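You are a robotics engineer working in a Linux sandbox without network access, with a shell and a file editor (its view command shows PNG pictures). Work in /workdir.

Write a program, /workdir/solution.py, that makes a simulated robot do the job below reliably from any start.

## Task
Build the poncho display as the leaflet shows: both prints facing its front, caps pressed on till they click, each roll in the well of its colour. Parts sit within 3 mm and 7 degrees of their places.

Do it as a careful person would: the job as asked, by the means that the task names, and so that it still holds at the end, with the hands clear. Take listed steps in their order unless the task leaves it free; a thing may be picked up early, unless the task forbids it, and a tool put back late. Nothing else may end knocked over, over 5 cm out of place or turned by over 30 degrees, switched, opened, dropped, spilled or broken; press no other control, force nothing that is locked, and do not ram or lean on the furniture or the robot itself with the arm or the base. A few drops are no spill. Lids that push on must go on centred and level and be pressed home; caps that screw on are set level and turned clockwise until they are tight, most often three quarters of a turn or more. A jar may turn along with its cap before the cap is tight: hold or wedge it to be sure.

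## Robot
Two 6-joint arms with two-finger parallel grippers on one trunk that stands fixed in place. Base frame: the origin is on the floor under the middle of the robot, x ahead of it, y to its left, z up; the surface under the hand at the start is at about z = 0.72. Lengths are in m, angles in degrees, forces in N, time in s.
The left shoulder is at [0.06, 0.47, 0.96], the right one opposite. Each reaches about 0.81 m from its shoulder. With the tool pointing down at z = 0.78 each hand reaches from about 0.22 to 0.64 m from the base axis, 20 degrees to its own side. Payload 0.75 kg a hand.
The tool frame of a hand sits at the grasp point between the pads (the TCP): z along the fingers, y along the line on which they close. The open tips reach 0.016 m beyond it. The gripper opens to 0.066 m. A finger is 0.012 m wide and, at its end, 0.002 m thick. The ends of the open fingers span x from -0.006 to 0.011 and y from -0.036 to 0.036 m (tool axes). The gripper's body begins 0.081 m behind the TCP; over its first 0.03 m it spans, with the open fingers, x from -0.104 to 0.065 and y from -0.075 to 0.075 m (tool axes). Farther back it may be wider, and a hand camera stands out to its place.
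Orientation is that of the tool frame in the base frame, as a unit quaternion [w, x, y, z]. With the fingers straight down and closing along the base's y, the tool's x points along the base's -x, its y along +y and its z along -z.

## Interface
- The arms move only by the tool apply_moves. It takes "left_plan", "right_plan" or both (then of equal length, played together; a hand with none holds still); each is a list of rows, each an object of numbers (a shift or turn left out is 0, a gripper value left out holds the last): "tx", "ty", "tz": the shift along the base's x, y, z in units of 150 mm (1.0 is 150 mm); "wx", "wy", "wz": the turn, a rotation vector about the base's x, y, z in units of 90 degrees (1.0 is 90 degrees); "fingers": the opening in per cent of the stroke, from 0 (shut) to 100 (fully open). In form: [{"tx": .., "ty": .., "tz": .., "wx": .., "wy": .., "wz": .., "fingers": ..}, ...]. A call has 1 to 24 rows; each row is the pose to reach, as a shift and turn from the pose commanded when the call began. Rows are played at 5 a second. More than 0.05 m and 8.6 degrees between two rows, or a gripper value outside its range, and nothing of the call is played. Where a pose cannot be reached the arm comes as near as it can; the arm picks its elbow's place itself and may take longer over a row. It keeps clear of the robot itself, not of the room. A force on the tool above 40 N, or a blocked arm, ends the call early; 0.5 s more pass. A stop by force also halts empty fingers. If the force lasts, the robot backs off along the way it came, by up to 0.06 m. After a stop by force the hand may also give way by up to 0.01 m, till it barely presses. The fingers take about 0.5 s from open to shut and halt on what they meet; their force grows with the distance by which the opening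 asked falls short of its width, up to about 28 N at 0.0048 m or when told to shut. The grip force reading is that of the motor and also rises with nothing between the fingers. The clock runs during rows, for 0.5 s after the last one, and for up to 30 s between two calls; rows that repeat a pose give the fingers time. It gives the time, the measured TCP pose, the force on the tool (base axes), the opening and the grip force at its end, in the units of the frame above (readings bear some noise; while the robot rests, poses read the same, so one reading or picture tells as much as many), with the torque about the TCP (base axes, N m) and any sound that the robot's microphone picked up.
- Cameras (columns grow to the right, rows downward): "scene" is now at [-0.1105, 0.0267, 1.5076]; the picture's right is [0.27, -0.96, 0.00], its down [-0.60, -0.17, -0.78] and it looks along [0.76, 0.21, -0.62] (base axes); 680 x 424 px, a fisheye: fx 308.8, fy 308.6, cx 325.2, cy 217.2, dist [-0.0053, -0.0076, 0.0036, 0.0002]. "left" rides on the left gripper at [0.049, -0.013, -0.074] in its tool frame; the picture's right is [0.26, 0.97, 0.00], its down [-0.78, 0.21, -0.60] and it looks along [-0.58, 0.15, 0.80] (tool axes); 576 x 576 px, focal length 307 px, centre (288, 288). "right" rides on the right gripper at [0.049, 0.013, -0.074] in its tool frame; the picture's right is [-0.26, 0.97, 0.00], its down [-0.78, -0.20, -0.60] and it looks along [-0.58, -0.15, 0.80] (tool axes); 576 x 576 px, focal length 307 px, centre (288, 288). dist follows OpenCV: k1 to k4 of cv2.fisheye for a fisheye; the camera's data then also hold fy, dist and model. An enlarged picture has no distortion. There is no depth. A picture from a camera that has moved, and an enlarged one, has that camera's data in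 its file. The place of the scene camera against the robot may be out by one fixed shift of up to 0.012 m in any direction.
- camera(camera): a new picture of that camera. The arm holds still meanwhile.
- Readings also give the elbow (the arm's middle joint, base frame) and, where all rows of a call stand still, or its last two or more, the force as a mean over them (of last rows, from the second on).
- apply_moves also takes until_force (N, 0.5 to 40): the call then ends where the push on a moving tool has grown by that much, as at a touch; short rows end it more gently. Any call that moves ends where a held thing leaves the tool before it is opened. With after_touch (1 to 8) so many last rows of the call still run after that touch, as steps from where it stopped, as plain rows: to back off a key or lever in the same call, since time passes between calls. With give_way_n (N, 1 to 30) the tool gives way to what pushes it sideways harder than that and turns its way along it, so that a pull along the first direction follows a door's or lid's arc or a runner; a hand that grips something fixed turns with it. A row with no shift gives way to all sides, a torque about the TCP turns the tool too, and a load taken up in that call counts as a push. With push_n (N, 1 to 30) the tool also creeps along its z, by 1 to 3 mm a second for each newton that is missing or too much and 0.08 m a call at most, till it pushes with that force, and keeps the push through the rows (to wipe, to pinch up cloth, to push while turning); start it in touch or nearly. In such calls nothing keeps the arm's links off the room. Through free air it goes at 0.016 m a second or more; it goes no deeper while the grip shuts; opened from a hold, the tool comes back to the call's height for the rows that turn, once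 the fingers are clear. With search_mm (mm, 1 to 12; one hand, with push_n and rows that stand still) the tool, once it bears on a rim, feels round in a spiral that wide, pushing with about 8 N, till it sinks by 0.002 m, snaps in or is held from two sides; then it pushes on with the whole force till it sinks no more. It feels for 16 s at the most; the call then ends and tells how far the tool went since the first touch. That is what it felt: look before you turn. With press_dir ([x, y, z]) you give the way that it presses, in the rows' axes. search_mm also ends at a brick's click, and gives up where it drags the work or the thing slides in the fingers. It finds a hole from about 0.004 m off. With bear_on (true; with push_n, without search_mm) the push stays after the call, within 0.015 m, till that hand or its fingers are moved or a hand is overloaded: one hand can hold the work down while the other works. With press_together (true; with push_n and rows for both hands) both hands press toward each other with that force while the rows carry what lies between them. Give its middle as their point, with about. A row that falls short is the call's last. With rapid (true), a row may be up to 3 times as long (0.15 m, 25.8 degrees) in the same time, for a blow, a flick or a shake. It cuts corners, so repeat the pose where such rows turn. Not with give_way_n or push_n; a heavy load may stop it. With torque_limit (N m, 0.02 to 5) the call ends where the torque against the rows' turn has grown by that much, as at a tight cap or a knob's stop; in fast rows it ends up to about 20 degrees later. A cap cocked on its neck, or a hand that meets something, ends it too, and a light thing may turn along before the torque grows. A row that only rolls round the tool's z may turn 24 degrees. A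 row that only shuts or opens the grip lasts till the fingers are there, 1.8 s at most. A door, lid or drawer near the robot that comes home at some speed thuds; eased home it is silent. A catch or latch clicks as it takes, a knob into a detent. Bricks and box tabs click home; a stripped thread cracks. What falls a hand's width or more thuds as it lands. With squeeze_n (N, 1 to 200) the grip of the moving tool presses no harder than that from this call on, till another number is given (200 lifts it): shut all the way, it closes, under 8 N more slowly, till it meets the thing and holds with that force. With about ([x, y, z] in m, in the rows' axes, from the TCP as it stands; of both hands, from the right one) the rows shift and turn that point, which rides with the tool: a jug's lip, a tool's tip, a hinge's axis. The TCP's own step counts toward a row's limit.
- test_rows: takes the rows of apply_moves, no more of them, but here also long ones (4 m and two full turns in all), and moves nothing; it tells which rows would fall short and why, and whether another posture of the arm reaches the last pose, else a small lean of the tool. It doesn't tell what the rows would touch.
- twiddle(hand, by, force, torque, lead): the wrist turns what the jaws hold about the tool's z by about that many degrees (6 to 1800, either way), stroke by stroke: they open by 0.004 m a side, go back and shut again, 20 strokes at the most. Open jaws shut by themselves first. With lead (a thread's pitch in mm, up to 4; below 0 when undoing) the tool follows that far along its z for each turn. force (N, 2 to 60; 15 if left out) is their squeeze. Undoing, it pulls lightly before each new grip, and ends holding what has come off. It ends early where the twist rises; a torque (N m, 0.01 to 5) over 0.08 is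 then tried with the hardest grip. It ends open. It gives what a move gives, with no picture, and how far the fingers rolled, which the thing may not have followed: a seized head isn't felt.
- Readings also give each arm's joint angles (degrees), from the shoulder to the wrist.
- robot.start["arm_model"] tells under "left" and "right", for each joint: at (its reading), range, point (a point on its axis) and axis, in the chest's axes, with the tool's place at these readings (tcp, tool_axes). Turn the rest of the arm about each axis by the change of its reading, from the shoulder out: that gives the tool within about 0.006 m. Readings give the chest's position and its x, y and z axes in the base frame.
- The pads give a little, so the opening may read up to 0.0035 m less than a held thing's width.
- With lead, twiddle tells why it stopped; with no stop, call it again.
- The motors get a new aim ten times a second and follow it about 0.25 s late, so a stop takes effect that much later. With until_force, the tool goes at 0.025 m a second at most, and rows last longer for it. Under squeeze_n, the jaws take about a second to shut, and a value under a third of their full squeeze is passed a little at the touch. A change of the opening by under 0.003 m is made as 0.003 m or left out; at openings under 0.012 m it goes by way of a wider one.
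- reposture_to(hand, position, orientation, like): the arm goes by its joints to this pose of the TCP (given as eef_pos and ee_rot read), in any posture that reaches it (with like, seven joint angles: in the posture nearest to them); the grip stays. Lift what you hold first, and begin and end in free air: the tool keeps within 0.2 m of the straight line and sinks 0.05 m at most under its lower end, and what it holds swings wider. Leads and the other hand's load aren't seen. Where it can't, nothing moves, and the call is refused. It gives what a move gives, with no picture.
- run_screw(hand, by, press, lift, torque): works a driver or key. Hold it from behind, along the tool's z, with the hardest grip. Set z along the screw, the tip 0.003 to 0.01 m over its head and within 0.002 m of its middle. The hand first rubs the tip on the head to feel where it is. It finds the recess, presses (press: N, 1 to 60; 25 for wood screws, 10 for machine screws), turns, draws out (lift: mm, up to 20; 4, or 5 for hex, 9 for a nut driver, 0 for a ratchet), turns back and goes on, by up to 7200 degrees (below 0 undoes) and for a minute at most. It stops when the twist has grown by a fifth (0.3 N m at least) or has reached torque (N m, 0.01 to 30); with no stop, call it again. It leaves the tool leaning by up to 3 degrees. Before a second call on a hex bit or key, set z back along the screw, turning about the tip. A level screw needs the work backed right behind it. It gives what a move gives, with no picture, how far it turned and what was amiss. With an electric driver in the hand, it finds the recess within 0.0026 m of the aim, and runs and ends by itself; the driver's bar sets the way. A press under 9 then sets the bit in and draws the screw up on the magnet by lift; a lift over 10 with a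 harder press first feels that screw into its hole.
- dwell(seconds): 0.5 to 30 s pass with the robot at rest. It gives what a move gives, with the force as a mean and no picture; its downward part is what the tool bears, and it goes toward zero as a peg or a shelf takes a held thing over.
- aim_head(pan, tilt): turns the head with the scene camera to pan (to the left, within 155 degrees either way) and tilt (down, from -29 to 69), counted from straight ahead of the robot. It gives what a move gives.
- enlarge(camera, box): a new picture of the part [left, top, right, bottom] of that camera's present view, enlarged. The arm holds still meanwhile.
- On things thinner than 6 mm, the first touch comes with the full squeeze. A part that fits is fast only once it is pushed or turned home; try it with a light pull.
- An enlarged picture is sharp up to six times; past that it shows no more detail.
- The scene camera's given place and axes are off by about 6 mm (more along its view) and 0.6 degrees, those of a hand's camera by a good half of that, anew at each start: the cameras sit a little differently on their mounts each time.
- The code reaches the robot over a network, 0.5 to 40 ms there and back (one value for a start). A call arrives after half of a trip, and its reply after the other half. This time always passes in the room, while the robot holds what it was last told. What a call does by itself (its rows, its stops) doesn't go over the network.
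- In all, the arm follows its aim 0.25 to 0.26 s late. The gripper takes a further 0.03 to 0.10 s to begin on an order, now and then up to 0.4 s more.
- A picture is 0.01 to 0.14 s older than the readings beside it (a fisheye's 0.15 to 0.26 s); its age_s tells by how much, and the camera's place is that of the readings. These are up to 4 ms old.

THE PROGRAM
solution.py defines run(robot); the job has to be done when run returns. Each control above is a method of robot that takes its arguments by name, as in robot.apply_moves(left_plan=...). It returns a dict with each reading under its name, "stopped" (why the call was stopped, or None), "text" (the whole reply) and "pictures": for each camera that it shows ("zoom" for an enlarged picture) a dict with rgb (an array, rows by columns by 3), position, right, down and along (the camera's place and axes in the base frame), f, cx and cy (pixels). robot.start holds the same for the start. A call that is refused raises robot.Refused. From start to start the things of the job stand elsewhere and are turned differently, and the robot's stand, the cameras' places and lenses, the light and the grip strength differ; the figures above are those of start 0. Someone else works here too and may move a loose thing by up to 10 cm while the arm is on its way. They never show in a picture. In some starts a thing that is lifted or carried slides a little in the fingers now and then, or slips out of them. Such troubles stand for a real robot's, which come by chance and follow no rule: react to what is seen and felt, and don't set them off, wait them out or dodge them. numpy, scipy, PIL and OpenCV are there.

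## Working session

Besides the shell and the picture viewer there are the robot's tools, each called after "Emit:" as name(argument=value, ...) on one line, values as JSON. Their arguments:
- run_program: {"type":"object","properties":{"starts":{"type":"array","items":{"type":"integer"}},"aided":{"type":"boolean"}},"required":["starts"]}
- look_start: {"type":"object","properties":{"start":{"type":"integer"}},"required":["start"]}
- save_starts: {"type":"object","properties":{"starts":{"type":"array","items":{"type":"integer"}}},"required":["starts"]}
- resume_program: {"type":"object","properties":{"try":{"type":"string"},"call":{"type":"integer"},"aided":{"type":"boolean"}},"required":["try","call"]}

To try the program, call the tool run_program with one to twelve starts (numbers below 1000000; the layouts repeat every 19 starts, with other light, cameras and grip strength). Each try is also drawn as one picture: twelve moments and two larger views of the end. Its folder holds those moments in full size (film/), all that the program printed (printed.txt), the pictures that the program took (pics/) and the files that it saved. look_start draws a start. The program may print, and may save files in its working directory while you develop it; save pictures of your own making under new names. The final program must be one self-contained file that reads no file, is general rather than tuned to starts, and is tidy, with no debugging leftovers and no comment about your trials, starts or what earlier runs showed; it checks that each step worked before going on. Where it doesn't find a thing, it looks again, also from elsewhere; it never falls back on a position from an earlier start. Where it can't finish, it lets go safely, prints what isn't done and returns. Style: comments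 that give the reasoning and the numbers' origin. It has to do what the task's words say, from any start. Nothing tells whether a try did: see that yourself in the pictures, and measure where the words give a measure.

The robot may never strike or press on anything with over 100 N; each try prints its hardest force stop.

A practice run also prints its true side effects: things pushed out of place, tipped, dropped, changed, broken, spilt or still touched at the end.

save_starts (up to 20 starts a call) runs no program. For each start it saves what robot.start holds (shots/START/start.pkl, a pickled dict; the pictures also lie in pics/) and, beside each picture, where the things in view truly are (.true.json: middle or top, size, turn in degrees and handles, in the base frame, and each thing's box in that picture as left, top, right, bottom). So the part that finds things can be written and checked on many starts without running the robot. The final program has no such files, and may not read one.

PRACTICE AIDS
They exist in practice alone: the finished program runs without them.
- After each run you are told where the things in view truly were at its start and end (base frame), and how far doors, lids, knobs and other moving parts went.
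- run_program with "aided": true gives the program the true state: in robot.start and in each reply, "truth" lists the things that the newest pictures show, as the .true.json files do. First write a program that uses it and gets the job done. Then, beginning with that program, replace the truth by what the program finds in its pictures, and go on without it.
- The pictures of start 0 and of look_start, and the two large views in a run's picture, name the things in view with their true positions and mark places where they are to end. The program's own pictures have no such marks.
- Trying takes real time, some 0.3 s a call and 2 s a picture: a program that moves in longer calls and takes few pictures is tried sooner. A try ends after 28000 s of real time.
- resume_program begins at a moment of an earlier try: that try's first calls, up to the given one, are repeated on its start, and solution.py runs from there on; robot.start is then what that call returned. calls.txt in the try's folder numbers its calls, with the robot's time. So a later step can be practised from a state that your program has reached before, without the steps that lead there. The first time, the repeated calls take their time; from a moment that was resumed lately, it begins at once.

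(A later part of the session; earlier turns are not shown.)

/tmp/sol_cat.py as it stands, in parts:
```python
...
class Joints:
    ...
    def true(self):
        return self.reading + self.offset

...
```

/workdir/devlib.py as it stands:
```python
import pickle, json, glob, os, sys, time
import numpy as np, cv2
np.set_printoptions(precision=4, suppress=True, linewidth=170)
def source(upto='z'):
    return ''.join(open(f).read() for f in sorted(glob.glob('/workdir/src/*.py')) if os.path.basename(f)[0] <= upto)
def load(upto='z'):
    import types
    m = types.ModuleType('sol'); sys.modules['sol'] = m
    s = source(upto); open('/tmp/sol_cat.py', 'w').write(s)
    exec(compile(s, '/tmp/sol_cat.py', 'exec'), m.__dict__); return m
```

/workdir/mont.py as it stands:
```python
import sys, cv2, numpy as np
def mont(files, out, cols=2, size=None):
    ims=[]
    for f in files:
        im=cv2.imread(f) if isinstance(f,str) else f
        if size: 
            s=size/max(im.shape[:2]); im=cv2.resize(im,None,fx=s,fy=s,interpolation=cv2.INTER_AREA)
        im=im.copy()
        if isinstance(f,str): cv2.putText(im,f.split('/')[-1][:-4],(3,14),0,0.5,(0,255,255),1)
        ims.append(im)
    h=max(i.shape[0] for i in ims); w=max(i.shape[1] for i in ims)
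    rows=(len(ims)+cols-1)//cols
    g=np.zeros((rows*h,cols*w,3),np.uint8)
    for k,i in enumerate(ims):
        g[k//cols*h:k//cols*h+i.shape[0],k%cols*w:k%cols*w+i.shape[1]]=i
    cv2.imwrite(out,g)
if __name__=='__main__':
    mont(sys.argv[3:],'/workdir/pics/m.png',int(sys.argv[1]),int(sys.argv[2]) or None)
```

View /workdir/pics/m.png

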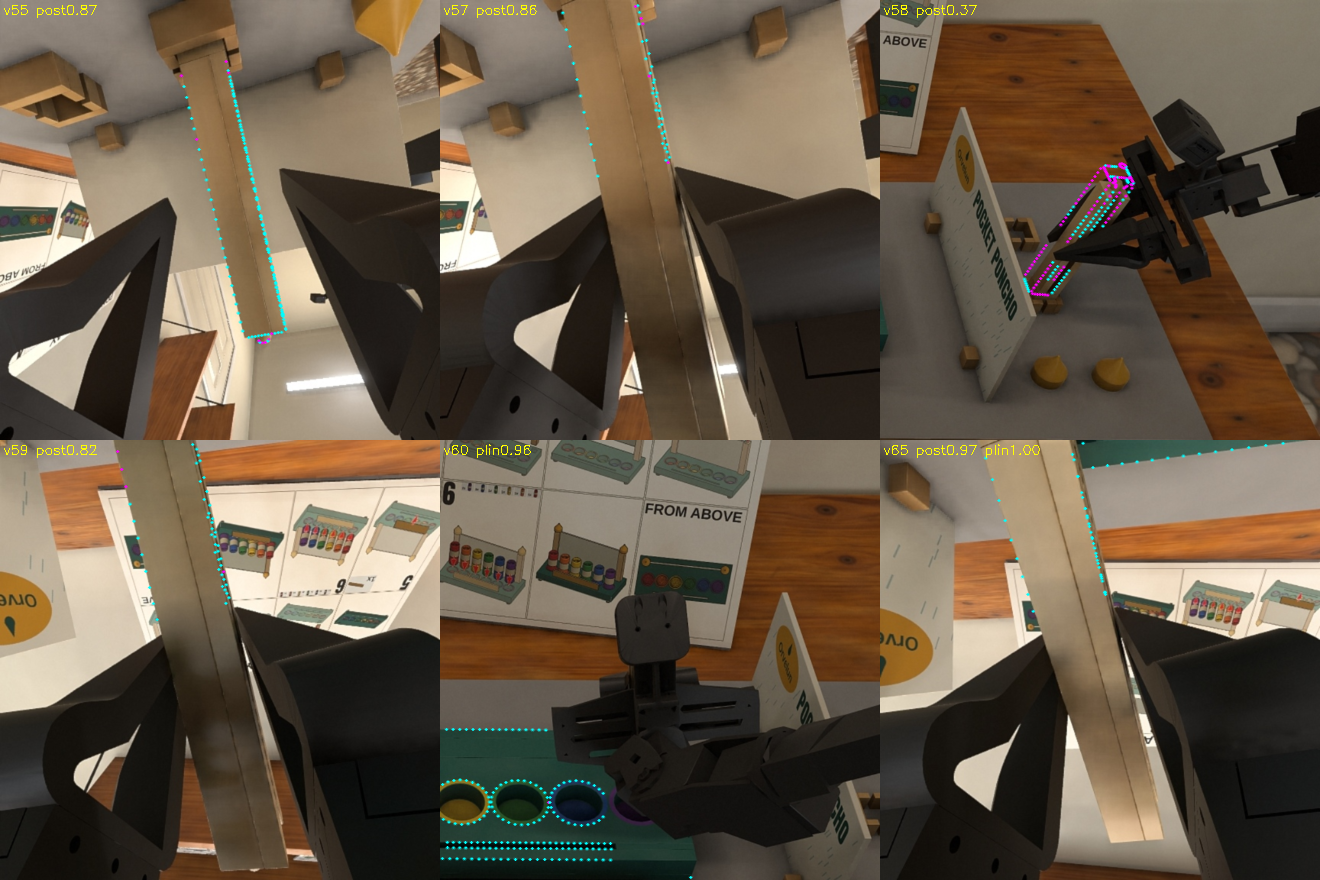

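```bash
cd /workdir; awk '/STEP 4/,/STEP 6/' runs/013_start5/dev.txt | grep -v "HEIGHT_OVER\|stops so far: [0-9]*'\] None" | cut -c1-190 | head -100
```

```text
[121   230s] STEP 4 cap [0]
[121   230s] LEG cap cost 6.3 right rest [x-0 z20 lean10 head-90] -> [x1 z20 lean10 head0] 0.4s cpu
[122   237s]    r move 6.3s to [0.29, -0.291, 0.799] err [ 0.4  0.6 -0.1] dq [ 0.04  0.03 -0.05 -0.04 -0.11 -0.11] w=54.1 F=[2.5, 2.9, 3.9]
[124   237s]    fit v59 r cap n=71 share=0.73 d=[  1.2   2.1   2.1  -0.1   0.2 -10.8] 0.2s
[124   237s]    fit v60 s cap n=50 share=0.74 d=[ -1.2  -1.6   0.1  -0.    0.2 -27.1] 0.2s
[125   241s]    r move 4.6s to [0.29, -0.298, 0.751] err [ 0.6 -1.1 -0.4] dq [-0.13  0.13 -0.08 -0.29  0.11  0.06] w=54.1 F=[0.1, -0.2, 4.8]
[126   243s] GRIP right 0 -> 29.5 0.0s cpu
[127   244s]    r move 1.9s to [0.29, -0.3, 0.78] err [1.3 2.  1.9] dq [-0.11 -0.24 -0.29  0.55  0.19 -0.28] w=29.5 F=[0.1, -0.5, -8.1]
[129   244s]    fit v61 r cap n=52 share=0.86 d=[ 0.6  0.7  0.9 -0.1  0.2 -0. ] 0.7s
[129   244s]    fit v62 s cap n=16 share=0.78 d=[-0.9 -1.5 -0.7  0.3  0.  -0. ] 0.2s
[132   257s]    r move 12.8s to [0.312, 0.003, 0.773] err [-0.5  1.4 -0. ] dq [ 0.01  0.18 -0.32  0.34  0.1  -0.14] w=29.5 F=[-1.3, -3.8, 2.9]
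[134   257s]    fit v63 r cap n=52 share=0.88 d=[ 0.2  0.2  0.7 -0.3 -0.1 -0. ] 0.1s
[134   257s]    fit v64 s cap n=3 share=0.00 d=[0. 0. 0. 0. 0. 0.] 0.0s
[135   260s]    r move 2.2s to [0.311, 0.003, 0.745] err [0.7 0.8 4.1] dq [ 0.05 -0.34 -0.22 -0.22  0.4  -0.04] w=29.5 F=[-8.4, -13.4, 9.2]
[136   262s] GRIP right 54 -> 53.5 0.0s cpu
[137   264s]    r move 2.1s to [0.319, 0.002, 0.799] err [-0.6 -3.8 -7.4] dq [ 0.04  0.51  0.5  -0.56 -0.2   0.1 ] w=53.5 F=[-0.4, 0.2, -6.4]
[139   264s]    fit v65 r cap n=70 share=0.88 d=[-0.5  0.6  3.5  0.1  0.2 -0. ] 0.4s
[139   264s]    fit v66 s cap n=49 share=0.62 d=[-0.6 -3.3 -1.8  0.2  0.  -0.1] 0.1s
[139   264s] LEG cap cost 1.4 left home [x-0 z21 lean20 head-60] 0.1s cpu
[141   271s]    r move 7.7s to [0.279, -0.411, 1.094] err [-2.8 -1.9  3.1] dq [ 0.03 -0.7  -0.11 -0.35  0.54  0.12] w=53.5 F=[5.6, 1.5, 5.0]
[143   278s]    l move 7.1s to [0.328, 0.008, 0.799] err [ 2.2 -1.3  0.2] dq [-0.06 -0.06 -0.01 -0.09 -0.64  0.1 ] w=53.8 F=[-7.8, 12.1, 2.2]
[145   278s]    fit v67 l cap n=86 share=0.88 d=[-1.5  4.3  3.6 -0.4 -0.3  0. ] 0.2s
[145   278s]    fit v68 s cap n=67 share=0.59 d=[ 1.1 -3.9 -0.6  0.3  0.2  0. ] 0.2s
[146   281s]    l move 2.8s to [0.315, 0.003, 0.753] err [-0.4  0.7 -0.4] dq [ 0.04 -0.06  0.18 -0.14 -0.02 -0.13] w=53.8 F=[1.3, -1.3, 3.4]
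[147   282s] GRIP left 0 -> 29.6 0.0s cpu
[148   284s]    l move 2.0s to [0.315, 0.004, 0.783] err [ -1.2   4.2 -12.1] dq [ 0.02  1.3  -0.07 -0.53  0.02 -0.03] w=29.6 F=[7.2, -11.3, -7.3]
[150   284s]    fit v69 l cap n=49 share=0.85 d=[-0.9 -0.3  0.8 -1.4 -1.1 -0. ] 0.3s
[150   284s]    fit v70 s cap n=22 share=0.94 d=[ 1.1 -1.3 -1.   0.3  0.1  0. ] 0.2s
[151   290s]    l move 5.6s to [0.492, 0.129, 0.952] err [-0.5  0.9 -3.2] dq [ 0.01  0.41 -0.19 -0.2   0.45  0.13] w=29.6 F=[4.7, -2.6, 3.9]
[152   291s]    l move 1.3s to [0.491, 0.128, 0.949] err [-0.7 -0.3 -4.3] dq [ 0.07  0.26  0.35  0.04 -0.31 -0.29] w=29.6 F=[11.9, -6.9, 1.5]
[153   292s]    l move 1.3s to [0.491, 0.128, 0.941] err [-0.2  0.   1.2] dq [ 0.01 -0.   -0.23 -0.02  0.33 -0.15] w=29.6 F=[6.4, -4.2, 2.5]
[155   292s]    fit v71 l cap n=50 share=0.79 d=[ 0.1  0.  -0.3  0.5  0.4 -0. ] 0.1s
[155   292s]    fit v72 s cap n=35 share=0.83 d=[ 2.1 -3.2 -0.1  0.1  0.3 -0.1] 0.2s
[155   292s]    fit v71 l post n=84 share=0.86 d=[ 0.6 -1.3  1.3  0.1  0.1  0.3] 0.0s
[155   292s]    fit v72 s post n=81 share=0.85 d=[ 0.4  0.2 -0.1 -0.  -0.  -0.1] 0.0s
[156   295s]    l move 2.4s to [0.488, 0.131, 0.94] err [-0.1 -1.8 -2.7] dq [ 0.15  0.6  -0.54  0.02  0.29 -0.15] w=29.6 F=[12.5, -8.9, 3.2]
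[156   295s] CAP hover [ 0.5 -1.5 -1.1  0.   0.3 -0.4]
[157   297s]    l move 1.8s to [0.488, 0.131, 0.929] err [ 0.8 -1.9  7.8] dq [ 0.02 -0.61 -0.28  0.31 -0.05 -0.24] w=29.5 F=[9.2, -7.1, 9.3]
[157   297s] CAP down [ 1.9 -1.3  7.9 -0.3 -1.  -0.2]
[158   298s]    l move 1.5s to [0.488, 0.131, 0.95] err [2.2 1.  0.5] dq [-0.01  0.21 -0.54 -0.6   0.22  0.25] w=29.5 F=[-5.9, 4.2, -5.3]
[159   300s]    l move 1.6s to [0.488, 0.131, 0.939] err [-1.4  0.5 -1.2] dq [-0.01 -0.05  0.31  0.12  0.06 -0.19] w=29.5 F=[0.7, -1.0, 4.7]
[159   300s] CAP hover [-1.7 -0.2  0.3 -0.1  0.3 -0.2]
[160   302s]    l move 1.9s to [0.489, 0.131, 0.929] err [ 3.9 -0.5  8.1] dq [-0.31 -0.49 -0.49  0.44 -0.24 -0.09] w=29.5 F=[6.8, -3.4, 15.0]
[160   302s] CAP down [ 4.   1.4  8.2 -0.5 -1.2  0.4]
[161   303s]    l move 1.5s to [0.489, 0.131, 0.95] err [ 1.1  1.4 -4.1] dq [-0.06  0.25  0.27 -0.33 -0.37 -0.09] w=29.5 F=[0.1, 0.8, -5.2]
[162   305s]    l move 1.4s to [0.489, 0.131, 0.942] err [ 0.3  0.7 -0.8] dq [-0.05 -0.1   0.32 -0.06 -0.35 -0.36] w=29.5 F=[0.9, 0.2, 3.4]
[164   305s]    fit v73 l cap n=47 share=0.78 d=[-0.2  0.3  0.3  0.2 -0.  -0. ] 0.1s
[164   305s]    fit v74 s cap n=30 share=0.82 d=[ 0.8 -1.3 -0.4 -0.1 -0.  -0. ] 0.1s
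[164   305s]    fit v74 s post n=82 share=0.83 d=[ 0.3  0.2 -0.1 -0.  -0.  -0.1] 0.0s
[164   305s]    fit v73 l post n=80 share=0.72 d=[ 0.2 -0.4  0.1 -0.   0.   0.1] 0.0s
[165   306s]    l move 1.6s to [0.488, 0.132, 0.939] err [-1.4  1.  -1.9] dq [ 0.03 -0.08  0.46 -0.11 -0.08 -0.09] w=29.5 F=[2.0, -2.1, 3.2]
[165   306s] CAP hover [-1.8  0.2 -0.4  0.1  0.3 -0.1]
[166   308s]    l move 1.7s to [0.488, 0.132, 0.929] err [ 3.7 -0.3  7.7] dq [-0.2  -0.44 -0.59  0.09 -0.1   0.  ] w=29.5 F=[6.2, -3.7, 13.4]
[166   308s] CAP down [ 3.7  1.6  7.8 -0.1 -1.1  0.3]
[167   310s]    l move 1.6s to [0.488, 0.131, 0.95] err [ 1.3  0.8 -3.3] dq [-0.04  0.38 -0.08 -0.29 -0.14 -0.01] w=29.5 F=[-0.1, -1.3, -3.9]
[168   311s]    l move 1.3s to [0.488, 0.131, 0.939] err [-0.2  0.1 -1.7] dq [ 0.01 -0.11  0.54  0.03 -0.57 -0.27] w=29.5 F=[1.6, 0.2, 3.7]
[168   311s] CAP hover [-0.3  0.1 -0.1  0.  -0.2 -0.1]
[169   313s]    l move 1.8s to [0.488, 0.131, 0.929] err [ 3.6 -1.7  8. ] dq [-0.08 -0.55 -0.41  0.13 -0.54  0.14] w=29.5 F=[8.3, -4.6, 13.7]
[169   313s] CAP down [ 4.4  0.3  8.1 -0.2 -1.4  0.4]
[170   314s]    l move 1.5s to [0.488, 0.131, 0.95] err [ 1.6  1.2 -1.3] dq [-0.1   0.28 -0.3  -0.29  0.14 -0.03] w=29.5 F=[-2.9, 1.3, -5.5]
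[171   315s]    l move 1.3s to [0.489, 0.131, 0.942] err [ 0.  -0.3  1.2] dq [-0.01 -0.09 -0.04  0.1   0.01 -0.22] w=29.5 F=[8.8, -5.2, 3.1]
[173   315s]    fit v75 l cap n=47 share=0.80 d=[-0.2  0.3  0.2  0.4 -0.  -0. ] 0.1s
[173   315s]    fit v76 s cap n=29 share=0.91 d=[ 0.5 -0.9 -0.4 -0.2 -0.2 -0. ] 0.2s
[173   315s]    fit v76 s post n=84 share=0.81 d=[ 0.2  0.2 -0.  -0.  -0.  -0.1] 0.1s
[173   315s]    fit v75 l post n=83 share=0.71 d=[ 0.2 -0.3  0.  -0.   0.1  0. ] 0.1s
[174   317s]    l move 1.7s to [0.488, 0.131, 0.939] err [-0.5 -0.  -0.8] dq [ 0.09  0.01  0.09 -0.18 -0.04  0.48] w=29.5 F=[-3.2, 2.1, 1.4]
[174   317s] CAP hover [-0.5 -0.2  0.7  0.1  0.2  0.3]
[175   319s]    l move 2.0s to [0.489, 0.131, 0.929] err [ 3.3 -1.6  7.6] dq [-0.1  -0.33 -0.74  0.19 -0.05  0.  ] w=29.5 F=[7.7, -5.2, 13.2]
[175   319s] CAP down [ 4.   0.2  7.7 -0.2 -1.1  0.2]
[176   321s]    l move 1.5s to [0.488, 0.131, 0.95] err [ 1.1  1.4 -6.1] dq [ 0.03  0.41  0.32 -0.6  -0.49  0.42] w=29.5 F=[0.6, -0.6, -6.4]
[177   322s]    l move 1.4s to [0.489, 0.131, 0.939] err [ 0.4 -0.1  1.6] dq [ 0.01 -0.01 -0.3  -0.09  0.22  0.03] w=29.5 F=[3.4, -2.2, 0.8]
[177   322s] CAP hover [ 0.4  0.2  3.1  0.1 -0.1 -0.1]
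[178   324s]    l move 2.1s to [0.489, 0.131, 0.929] err [ 2.6 -1.7  7.9] dq [-0.02 -0.61 -0.28  0.14 -0.45  0.07] w=29.5 F=[0.0, 0.9, 9.9]
[178   324s] CAP down [ 3.5 -0.2  7.9 -0.2 -1.3  0.3]
[179   326s]    l move 1.5s to [0.489, 0.131, 0.95] err [ 1.1  0.2 -2.2] dq [ 0.04  0.21  0.01 -0.32 -0.29  0.38] w=29.5 F=[-2.4, 0.6, -4.9]
[180   327s]    l move 1.4s to [0.489, 0.131, 0.942] err [ 0.3  0.4 -0.9] dq [ 0.13  0.07 -0.05 -0.54 -0.02  0.29] w=29.5 F=[2.4, -0.4, 3.9]
[182   327s]    fit v77 l cap n=47 share=0.82 d=[-0.3  0.3  0.3  0.4  0.4 -0. ] 0.1s
[182   327s]    fit v78 s cap n=29 share=0.86 d=[ 0.4 -0.8 -0.3 -0.2 -0.1  0. ] 0.1s
[182   327s]    fit v77 l post n=82 share=0.70 d=[-0.1  0.  -0.   0.   0.1  0. ] 0.0s
[182   327s]    fit v78 s post n=83 share=0.80 d=[ 0.2  0.2 -0.  -0.  -0.  -0.1] 0.0s
[183   329s]    l move 1.8s to [0.489, 0.131, 0.939] err [-0.7 -0.2 -1.5] dq [ 0.13  0.17 -0.07 -0.24  0.14  0.31] w=29.5 F=[8.8, -6.7, 1.2]
[183   329s] CAP hover [-0.6 -0.4  0.   0.2  0.3  0.1]
[184   330s]    l move 1.7s to [0.489, 0.131, 0.929] err [ 2.2 -2.3  8. ] dq [ 0.08 -0.28 -0.95 -0.03  0.29  0.45] w=29.5 F=[4.9, -3.1, 11.2]
[184   330s] CAP down [ 3.3 -0.9  8.  -0.1 -0.8  0.3]
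[185   332s]    l move 1.6s to [0.489, 0.131, 0.95] err [ 1.1  0.8 -6.1] dq [-0.03  0.53  0.19 -0.24 -0.4  -0.03] w=29.5 F=[0.8, 0.3, -4.9]
[186   333s]    l move 1.3s to [0.489, 0.131, 0.939] err [ 0.2  0.5 -2.2] dq [-0.04 -0.    0.42 -0.   -0.46  0.02] w=29.5 F=[3.9, -3.6, -0.3]
[186   333s] CAP hover [-0.2  0.6 -0.6  0.  -0.   0.2]
[187   335s]    l move 1.7s to [0.489, 0.131, 0.928] err [ 3.3 -0.4  8.2] dq [-0.19 -0.5  -0.57  0.14 -0.03  0.21] w=29.5 F=[6.0, -3.3, 11.8]
[187   335s] CAP down [ 3.4  1.3  8.3 -0.2 -1.   0.4]
[188   336s] CAP force 6 [ 2.4  4.3  5.8  1.6 -1.2 -0.4] [7.1, -4.5, 20.6] 0.0293
[189   338s] CAP force 11 [ 1.   6.6  5.1  2.1 -1.  -0.6] [3.7, -2.0, 25.6] 0.0291
[190   339s] CAP force 16 [-14.3  18.8 -38.4   4.9   4.4  -1.3] [0.2, -0.5, 2.6] 0.0285
[191   340s] CAP force 21 [-15.9  24.3 -39.5   6.3   4.8  -1.3] [-1.2, 0.4, 2.3] 0.0285
[192   342s] CAP force 26 [-19.1  30.4 -48.7   8.3   5.8  -2.4] [1.3, -0.8, 4.0] 0.0285
[193   343s] CAP force 31 [-24.5  35.4 -59.3  10.    7.4  -2.6] [1.5, 0.3, 3.9] 0.0285
[194   345s] TROUBLE Traceback (most recent call last):
  File "solution.py", line 1976, in run
    try: f(*a)
         ~^^^^
  File "solution.py", line 1872, in fit_cap
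```

```bash
cd /workdir; grep -n "TROUBLE\|STEP\|LEG\|LEFT\|Missing\|Trouble" runs/013_start5/dev.txt | cut -c1-170; grep -n -B14 "TROUBLE" runs/013_start5/dev.txt | tail -16 | cut -c1-170
```

```text
69:[ 40    76s] STEP 0 plinth within reach []
72:[ 40    76s] STEP 1 post [0]
73:[ 40    76s] LEG post cost 4.3 right rest [x-0 z70 lean49 head-90] -> [x0 z70 lean49 head90] 0.5s cpu
92:[ 56   100s] LEG post cost 0.2 left home [x-0 z70 lean49 head90] 0.1s cpu
118:[ 77   144s] LEFT post [ 0.4  0.7  1.  -0.7  0.1 -0.3]
120:[ 77   144s] STEP 2 post [1]
121:[ 77   144s] LEG post cost 0.3 right home [x0 z90 lean25 head-90] 0.1s cpu
147:[ 98   187s] LEFT post [-0.3 -0.1 -0.3  0.1  0.2  0.2]
149:[ 98   187s] STEP 3 sign []
150:[ 98   187s] LEG sign cost 2.2 right home [x67 z120 lean44 head-180 rolled] 0.2s cpu
183:[121   230s] LEFT sign [-0.  -2.  -0.3 -0.6  0.3 -0.2]
185:[121   230s] STEP 4 cap [0]
186:[121   230s] LEG cap cost 6.3 right rest [x-0 z20 lean10 head-90] -> [x1 z20 lean10 head0] 0.4s cpu
203:[139   264s] LEG cap cost 1.4 left home [x-0 z21 lean20 head-60] 0.1s cpu
288:[194   345s] TROUBLE Traceback (most recent call last):
296:    raise Trouble('the cap does not click')
297:<run_path>.Trouble: the cap does not click
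303:[196   348s] STEP 5 cap [1]
304:[196   348s] LEG cap cost 0.6 right home [x-1 z20 lean10 head165] 0.2s cpu
309:[201   359s] TROUBLE ile "solution.py", line 1539, in take
316:    raise Trouble(f'the {self.hand} wrist cannot follow a straight move')
317:<run_path>.Trouble: the right wrist cannot follow a straight move
320:[201   359s] STEP 6 strip []
321:[201   359s] LEG strip cost 1.6 right home [x27 z33 leannan head177] 0.1s cpu
362:[230   407s] LEFT strip [-0.3  0.2 -0.8  0.5  0.1 -0. ]
364:[230   407s] STEP 7 plinth within reach []
367:[230   407s] STEP 8 roll [5]
368:[230   407s] LEG purple roll cost 1.9 left home [x0 z87 lean64 head-105] 0.3s cpu
384:[245   439s] TROUBLE e 1844, in fit_into_plinth
391:    raise Missing(f'the {target.name} is no longer there')
392:<run_path>.Missing: the plinth is no longer there
397:[247   442s] STEP 9 roll [4]
398:[247   442s] LEG blue roll cost 4.5 left home [x0 z87 lean40 head-135] 0.4s cpu
423:[267   483s] LEFT blue roll [-1.  -1.   1.1  0.2  0.1  0.1]
425:[267   483s] STEP 10 roll [3]
426:[267   483s] LEG green roll cost 1.1 left home [x-0 z87 lean28 head45] 0.4s cpu
451:[286   518s] LEFT green roll [ 0.2  0.8  1.3 -0.2 -0.1  0.1]
453:[286   518s] STEP 11 roll [2]
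454:[286   518s] LEG yellow roll cost 1.1 left home [x-0 z87 lean28 head15] 0.3s cpu
479:[305   549s] LEFT yellow roll [ 1.1  0.4  1.6 -0.2  0.  -0. ]
481:[305   549s] STEP 12 roll [1]
482:[305   549s] LEG orange roll cost 1.5 left home [x-0 z87 lean15 head-120] 0.3s cpu
507:[324   581s] LEFT orange roll [-0.6 -1.   1.8  0.3 -0.1  0.1]
509:[324   581s] STEP 13 roll [0]
510:[324   581s] LEG red roll cost 1.4 left home [x-0 z75 lean15 head30] 0.3s cpu
535:[342   610s] LEFT red roll [ 0.9  0.2  1.6 -0.2  0.3  0. ]
--
370-[233   419s]    l move 6.1s to [0.39, 0.36, 0.838] err [2.9 0.  0.2] dq [ 0.15 -0.09 -0.46 -0.13 -0.3   0.05] w=58.5 F=[-7.8, -1.5, 4.1]
371-[235   419s]    fit v95 l purple roll n=154 share=0.71 d=[-2.   0.  -0.1  0.4 -0.3  2.7] 0.9s
372-[235   419s]    fit v96 s purple roll n=140 share=0.82 d=[ 1.8  0.1  0.3 -0.2  0.1  1.1] 0.1s
373-[236   422s]    l move 3.2s to [0.375, 0.317, 0.816] err [ 0.8 -0.7  1. ] dq [ 0.21 -0.24 -0.16 -0.17 -0.12 -0.01] w=58.5 F=[2.1, 0.7, 3.9]
374-[237   424s] GRIP left 0 -> 36.4 0.0s cpu
375-[238   426s]    l move 1.9s to [0.377, 0.315, 0.847] err [-0.9  0.6 -4. ] dq [ 0.03  0.52 -0.09 -0.36 -0.33 -0.28] w=36.4 F=[7.1, -0.9, -8.8]
376-[240   426s]    fit v98 s purple roll n=104 share=0.76 d=[-0.5 -0.3 -0.1 -0.4  0.7 -0. ] 0.2s
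377-[240   426s]    fit v97 l purple roll n=100 share=0.67 d=[-0.4 -0.3  0.4  0.  -0.1  0. ] 0.2s
378-[242   436s]    l move 10.3s to [0.429, -0.139, 0.87] err [ 0.9  2.4 -4.2] dq [-0.09  0.24 -0.02  0.78  0.39 -0.47] w=36.4 F=[-5.4, 15.0, 4.4]
379-[243   439s]    l move 2.9s to [0.431, -0.13, 0.865] err [ -1.8   1.2 -10.1] dq [0.12 0.77 0.08 0.21 0.11 0.39] w=36.4 F=[3.0, -7.1, -1.3]
380-[245   439s]    fit v99 l purple roll n=99 share=0.69 d=[ 0.1  0.4 -0.3  0.6 -0.2  0. ] 0.1s
381-[245   439s]    fit v100 s purple roll n=6 share=0.00 d=[0. 0. 0. 0. 0. 0.] 0.0s
382-[245   439s]    fit v100 s plinth n=33 share=0.88 d=[ 0.2 -0.1  0.   0.   0.1 -0.1] 0.0s
383-[245   439s]    fit v99 l plinth n=6 share=0.00 d=[0. 0. 0. 0. 0. 0.] 0.0s
384:[245   439s] TROUBLE e 1844, in fit_into_plinth
```

```bash
cd /workdir; grep -n "CAP\|fit v.* cap\|LEG cap" runs/013_start2/dev.txt | cut -c1-150 | head -70; python3 rep.py 013_start5 3 460 75 76 75n 76n 71n 67
```

```text
45:[ 19     4s]    fit v15 s cap n=74 share=0.72 d=[-0.4  0.7  0.4  0.   0.1  0. ] 0.1s
46:[ 19     4s]    fit v15 s cap n=74 share=0.73 d=[ 5.1 -4.1  0.7 -0.   0.1  0. ] 0.0s
47:[ 19     4s]    fit v15 s cap n=74 share=0.73 d=[ 0.2 -0.1  0.5  0.   0.1  0. ] 0.0s
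48:[ 20     4s]    fit v16 s cap n=73 share=0.75 d=[-0.2  0.6  0.4  0.   0.1  0. ] 0.1s
49:[ 20     4s]    fit v16 s cap n=73 share=0.75 d=[-5.5  1.7  0.2  0.   0.1  0. ] 0.1s
50:[ 20     4s]    fit v16 s cap n=73 share=0.75 d=[-0.   0.   0.4  0.   0.1  0. ] 0.0s
219:[158   268s] LEG cap cost 5.3 right home [x1 z22 lean40 head105] 0.5s cpu
221:[161   275s]    fit v58 r cap n=84 share=0.83 d=[ 0.9 -3.3  1.5  0.1 -0.1 10.6] 0.2s
222:[161   275s]    fit v59 s cap n=74 share=0.74 d=[-1.4  2.  -0.3  0.2  0.   3.1] 0.2s
226:[166   282s]    fit v60 r cap n=47 share=0.75 d=[ 0.4 -1.4  0.4 -1.5 -0.3 -0. ] 0.2s
227:[166   282s]    fit v61 s cap n=41 share=0.86 d=[-0.2  1.5 -0.5  0.7  0.1 -0. ] 0.2s
231:[172   291s]    fit v62 r cap n=49 share=0.79 d=[ 0.  -0.2 -0.   0.5  0.1  0. ] 0.2s
232:[172   291s]    fit v63 s cap n=3 share=0.00 d=[0. 0. 0. 0. 0. 0.] 0.1s
236:[173   293s] CAP hover [ 0.6 -1.   1.6 -0.1 -0.   0.2]
238:[174   295s] CAP down [-0.7  3.7 10.6  1.5  0.   0.1]
242:[176   298s] CAP hover [-0.6  1.9  1.3  0.3  0.   0.1]
244:[177   300s] CAP down [-0.4  2.7 10.3  1.3  0.3  0.1]
248:[181   303s]    fit v64 r cap n=48 share=0.83 d=[ 0.  -0.1  0.1 -1.6 -0.4 -0. ] 0.2s
249:[181   303s]    fit v65 s cap n=2 share=0.00 d=[0. 0. 0. 0. 0. 0.] 0.0s
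253:[182   306s] CAP hover [ 0.  -0.7 -6.3 -0.5  0.1  0.1]
255:[183   307s] CAP down [-0.3  0.7  2.5  0.1  0.2 -0. ]
257:[184   308s] CAP force 6 [ 0.3 -0.7  2.3  0.  -0.6  0.4] [3.0, 5.3, 9.4] 0.0301
259:[185   310s] CAP force 11 [ 2.1 -1.3 -0.3 -0.2 -1.2  0.3] [2.8, 5.1, 23.9] 0.0301
260:[186   312s] CAP force 16 [  5.4 -14.3 -42.5  -5.3  -2.8   1.5] [-0.5, 0.4, 13.5] 0.0227
261:[187   313s] CAP force 21 [  5.1 -15.9 -42.5  -5.6  -3.7   1.8] [3.9, 6.6, 10.3] 0.0227
262:[188   314s] CAP force 26 [  6.6 -21.  -50.9  -7.3  -4.3   1.9] [-2.1, -1.7, 15.3] 0.0218
263:[189   316s] CAP force 31 [  2.8 -29.6 -66.3  -9.1  -6.7   5.1] [7.4, 12.4, 18.6] 0.0148
279:[192   320s] LEG cap cost 0.5 right home [x-1 z20 lean10 head165] 0.2s cpu
281:[196   329s]    fit v67 s cap n=72 share=0.72 d=[-0.8 -1.1  0.1  0.   0.3 29.8] 0.4s
282:[196   329s]    fit v66 r cap n=71 share=0.73 d=[ 1.2 -0.2  1.4 -0.2  0.1  1. ] 0.1s
286:[201   336s]    fit v68 r cap n=48 share=0.75 d=[ 1.  -0.2  1.   0.2 -0.4  0. ] 0.2s
287:[201   336s]    fit v69 s cap n=26 share=0.81 d=[-1.6 -0.1 -0.2 -0.2 -0.3 -0. ] 0.2s
291:[208   351s]    fit v70 r cap n=47 share=0.84 d=[ 0.1  0.   0.1  0.1  0.2 -0. ] 0.1s
292:[208   351s]    fit v71 s cap n=0 share=0.00 d=[0. 0. 0. 0. 0. 0.] 0.0s
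296:[209   353s] CAP hover [-0.9  0.   1.7 -0.1 -0.  -0.3]
298:[210   355s] CAP down [ 0.7 -2.4 10.3 -1.  -0.4  0.1]
302:[212   358s] CAP hover [ 0.3 -0.2  0.4  0.1  0.  -0.1]
304:[213   359s] CAP down [ 0.6 -0.3  2.7 -0.3 -0.  -0. ]
307:[214   361s] CAP force 6 [ 1.3 -0.5  1.2 -0.1 -0.7 -0.1] [1.4, 1.3, 18.2] 0.0293
308:[215   362s] CAP force 11 [ 1.3  0.8  1.   0.2 -0.6 -0.3] [4.1, 3.1, 23.4] 0.0293
309:[216   363s] CAP force 16 [ 2.1  1.7 -3.3  0.5 -0.9 -0.5] [3.7, 1.8, 26.5] 0.0295
310:[217   365s] CAP force 21 [ 2.1  2.4 -6.7  1.2 -1.1 -0.4] [-2.7, -6.1, 24.9] 0.029
311:[218   366s] CAP force 26 [ 1.7  2.8 -6.8  1.3 -1.3 -1.1] [8.3, 6.3, 22.6] 0.029
312:[219   367s] CAP force 31 [  4.    7.9 -14.5   2.8  -1.7  -1. ] [3.5, 1.4, 22.7] 0.0277
```

View /workdir/pics/m.png

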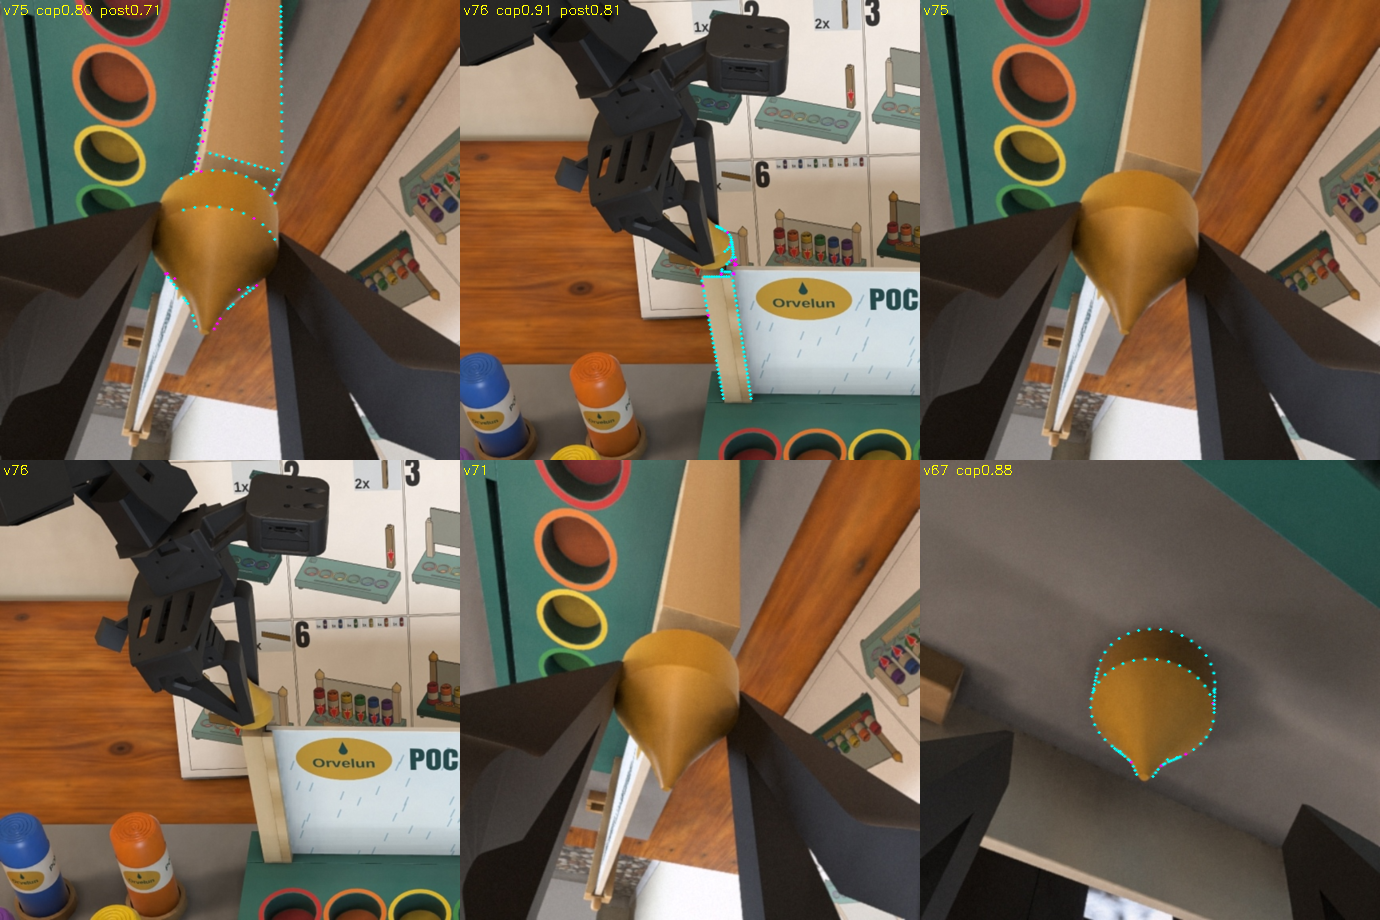

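```bash
cd /workdir; cat t2.py | head -70; cat devlib.py; python3 - <<'E'
import json
d=json.load(open('/workdir/shots/5/pics/000_scene.true.json')) if 0 else None
import glob
f=glob.glob('/workdir/shots/5/**/*scene.true.json',recursive=True)[0]
d=json.load(open(f))
for t in (d if isinstance(d,list) else d.get('things',d)):
    print(t)
E
python3 rep.py 013_start2 3 440 58c 59c 60c 62c 66c 67c
```

```text
exec(open('t1.py').read().split("tr=json")[0])
tr=json.load(open('shots/5/pics/000_scene.true.json'))['things']
def start(i,name,shape,j,L=L,tr=tr):
    t=[x for x in tr if name in x['name']][j]; v=View(L[i]['pic'],Eye(camera_pose(L[i]['pic'])))
    T=shift(*t['centre'][:2],BOARD_TOP+.04*(shape is PLINTH))@turn_z(t['yaw']); rel=inverse(v.eye.T)@T
    A=adjoint(inverse(rel)); D=A@spread(6,.6 if L[i]['cam']=='scene' else 3)@A.T+spread(1,1)
    return v,match(v,shape,rel,D).relative
def geofit(make,p0,views,reaches=(9,6,4,3,2,2),sig=2.):
    p=np.array(p0,float); n=len(p); rels=[r for v,r in views]
    for reach in reaches:
        N=n+6*len(views); H=np.eye(N)*1e2; H[:n,:n]=np.eye(n)/sig**2*3; g=np.zeros(N); sh=make(p); stats=[]
        for k,(v,_) in enumerate(views):
            rel=rels[k]; eye=inverse(rel)[:3,3]; E=sh.edges(eye); ok=v.shows(carry(rel,E[:,:3]))
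            for s in sh.solids: ok&=~s.hides(eye,E[:,:3],-.0002)
            px,nr,rates=v.trace(rel,E[ok]); miss,f=v.edge_near(px,nr,reach); J=np.zeros((ok.sum(),N)); J[:,n+6*k:n+6*k+6]=(nr[:,None]@rates)[:,0]
            for a in range(n):
                q=p.copy(); q[a]+=1e-5; E2=make(q,True).edges(eye)
                if len(E2)==len(E): J[:,a]=((v.trace(rel,E2[ok])[0]-px)*nr).sum(1)/1e-5
            w=f/(1+(miss/(reach/2.5))**2); H+=J.T@(J*w[:,None]); g+=J.T@(w*miss); stats.append((round(f.mean(),2),round(np.median(np.abs(miss[f])),2)))
        x=np.linalg.solve(H,g); p+=x[:n]; rels=[r@twist(x[n+6*k:n+6*k+6]) for k,r in enumerate(rels)]
    print(p.round(2),'sd',np.sqrt(np.diag(np.linalg.inv(H))[:n]).round(2),stats); return make(p),rels
def crops(shape,views,rels,focus=None,k=3):
    out=[]
    for (v,_),rel in zip(views,rels):
        E=visible_edges(v,shape,rel); im=cv2.resize(v.rgb,None,fx=k,fy=k,interpolation=cv2.INTER_CUBIC); drawE(im,v,rel,E,(0,255,255),k)
        p=v.trace(rel,E if focus is None else E[focus(E)])[0]; c=(p.min(0)+p.max(0))/2*k; r=np.ptp(p,axis=0).max()*.6*k+10; x0,y0=np.maximum(c-r,0).astype(int); out.append(np.ascontiguousarray(im[y0:y0+int(2*r),x0:x0+int(2*r),::-1]))
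    return out
if __name__=='__main__':
    def post(p,fast=False):
        lip,flare,fh,back,px,ph,pr,pb,H=p*MM; half=.011
        rows=[circle(px,0,H+ph,pr,20),circle(px,0,H,pb,20),
            line(*[(x,y,H) for x,y in((half,flare),(half,half),(-half,half),(-half,-half),(half,-half),(half,-flare))],step=.0013),line((back,-half,H),(back,half,H),step=.0013)]
        rows+=[line((x,y,.03),(x,y,H),step=.0051) for x in both(half) for y in both(half)]
        for s in(-1,1): rows+=[line((half,s*lip,.03),(half,s*lip,H-fh),step=.0051),line((half,s*lip,H-fh),(half,s*flare,H),(back,s*flare,H),step=.0013)]
        return Shape([] if fast else [block(both(half),both(half),(0,H)),round_solid([(pb,H),(pb,H+ph*.7),(pr,H+ph)]).at(shift(px))],np.vstack(rows),None)
    views=[start(i,'post',POST,j) for i,j in[(2,1),(2,0),(12,1),(14,1),(11,1),(13,1)]]
    sh,rels=geofit(post,[3.1,6.2,8,3,-4,8,2.8,4,160],views); out=crops(sh,views[:4],rels,lambda E:E[:,2]>.148,5)
    def cap(p,fast=False):
        h,r1,r2,r3,r4=p*MM; o=((.015,0),(.015,h),(r1,.017),(r2,.022),(r3,.027),(r4,.033))
        return Shape([] if fast else [round_solid(o[:2],24),round_solid([(.009,.012),(.001,.033)])],np.vstack([circle(0,0,0,.015),circle(0,0,h,.015)]),None,outline=o)
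    views=[start(i,'cap',CAP,j) for i,j in[(2,0),(2,1),(16,1),(15,1)]]
    sh,rels=geofit(cap,[12,11,7,4,2],views); out+=crops(sh,views[1:3],rels[1:3],k=4)
    def plinth(p,fast=False):
        t,sw,sl,so,sy,sx,r=p*MM
        return Shape([] if fast else [block(both(.165),both(.072),(-t,0))],np.vstack([box_edges(.33,.144,-t,0,.0061),rectangle(0,-.058,0,sl,sw,.0051)]+[circle(x,y,0,r,28) for x,y,_ in WELLS]+[rectangle(x,sy,0,so,so,.0021) for x in both(sx)]),None)
    views=[start(i,'plinth',PLINTH,0) for i in(1,4,6,8)]
    sh,rels=geofit(plinth,[31,6,202,23,50,140,24.6],views); out+=crops(sh,views[:2],rels,k=2)
    from mont import mont
    mont(out,'pics/m.png',4,450)
import pickle, json, glob, os, sys, time
import numpy as np, cv2
np.set_printoptions(precision=4, suppress=True, linewidth=170)
def source(upto='z'):
    return ''.join(open(f).read() for f in sorted(glob.glob('/workdir/src/*.py')) if os.path.basename(f)[0] <= upto)
def load(upto='z'):
    import types
    m = types.ModuleType('sol'); sys.modules['sol'] = m
    s = source(upto); open('/tmp/sol_cat.py', 'w').write(s)
    exec(compile(s, '/tmp/sol_cat.py', 'exec'), m.__dict__); return m
{'name': 'display plinth', 'centre': [0.439, -0.01, 0.749], 'size': [0.33, 0.144, 0.04], 'yaw': -90.0, 'tilt': 0, 'foot_top_z': [0.729, 0.769], 'box': [220, 245, 336, 311]}
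{'name': 'display sign', 'centre': [0.395, -0.23, 0.797], 'size': [0.272, 0.005, 0.136], 'yaw': -180.0, 'tilt': 0, 'foot_top_z': [0.729, 0.865], 'box': [338, 217, 373, 318]}
{'name': 'shelf strip', 'centre': [0.274, -0.011, 0.749], 'size': [0.2, 0.005, 0.04], 'yaw': -90.0, 'tilt': 0, 'foot_top_z': [0.729, 0.769], 'box': [246, 312, 323, 337]}
{'name': 'grooved post', 'centre': [0.471, -0.31, 0.812], 'size': [0.022, 0.022, 0.167], 'yaw': -180.0, 'tilt': 0, 'foot_top_z': [0.729, 0.896], 'box': [365, 217, 378, 257]}
{'name': 'grooved post', 'centre': [0.386, -0.31, 0.812], 'size': [0.022, 0.022, 0.167], 'yaw': -180.0, 'tilt': 0, 'foot_top_z': [0.729, 0.896], 'box': [374, 239, 390, 278]}
{'name': 'red poncho roll', 'centre': [0.287, 0.229, 0.776], 'size': [0.038, 0.038, 0.095], 'yaw': -90.0, 'tilt': 0, 'foot_top_z': [0.729, 0.824], 'box': [183, 314, 207, 343]}
{'name': 'orange poncho roll', 'centre': [0.467, 0.23, 0.776], 'size': [0.038, 0.038, 0.095], 'yaw': -90.0, 'tilt': 0, 'foot_top_z': [0.729, 0.824], 'box': [185, 262, 207, 289]}
{'name': 'yellow poncho roll', 'centre': [0.377, 0.23, 0.776], 'size': [0.038, 0.038, 0.095], 'yaw': -90.0, 'tilt': 0, 'foot_top_z': [0.729, 0.824], 'box': [183, 286, 207, 314]}
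{'name': 'green poncho roll', 'centre': [0.287, 0.319, 0.776], 'size': [0.038, 0.038, 0.095], 'yaw': -90.0, 'tilt': 0, 'foot_top_z': [0.729, 0.824], 'box': [151, 317, 178, 345]}
{'name': 'blue poncho roll', 'centre': [0.467, 0.32, 0.776], 'size': [0.038, 0.038, 0.095], 'yaw': -90.0, 'tilt': 0, 'foot_top_z': [0.729, 0.824], 'box': [158, 265, 180, 293]}
{'name': 'purple poncho roll', 'centre': [0.377, 0.32, 0.776], 'size': [0.038, 0.038, 0.095], 'yaw': -90.0, 'tilt': 0, 'foot_top_z': [0.729, 0.824], 'box': [155, 290, 179, 318]}
{'name': 'drop cap', 'centre': [0.29, -0.296, 0.746], 'size': [0.031, 0.03, 0.034], 'yaw': 90.0, 'tilt': 0, 'foot_top_z': [0.729, 0.763], 'box': [378, 297, 389, 309]}
{'name': 'drop cap', 'centre': [0.291, -0.366, 0.746], 'size': [0.031, 0.03, 0.034], 'yaw': 90.0, 'tilt': 0, 'foot_top_z': [0.729, 0.763], 'box': [400, 291, 412, 303]}
{'name': 'grey parts board', 'centre': [0.389, -0.01, 0.733], 'size': [0.84, 0.34, 0.027], 'yaw': -90.0, 'tilt': 0, 'foot_top_z': [0.72, 0.747], 'box': [131, 229, 437, 373]}
```

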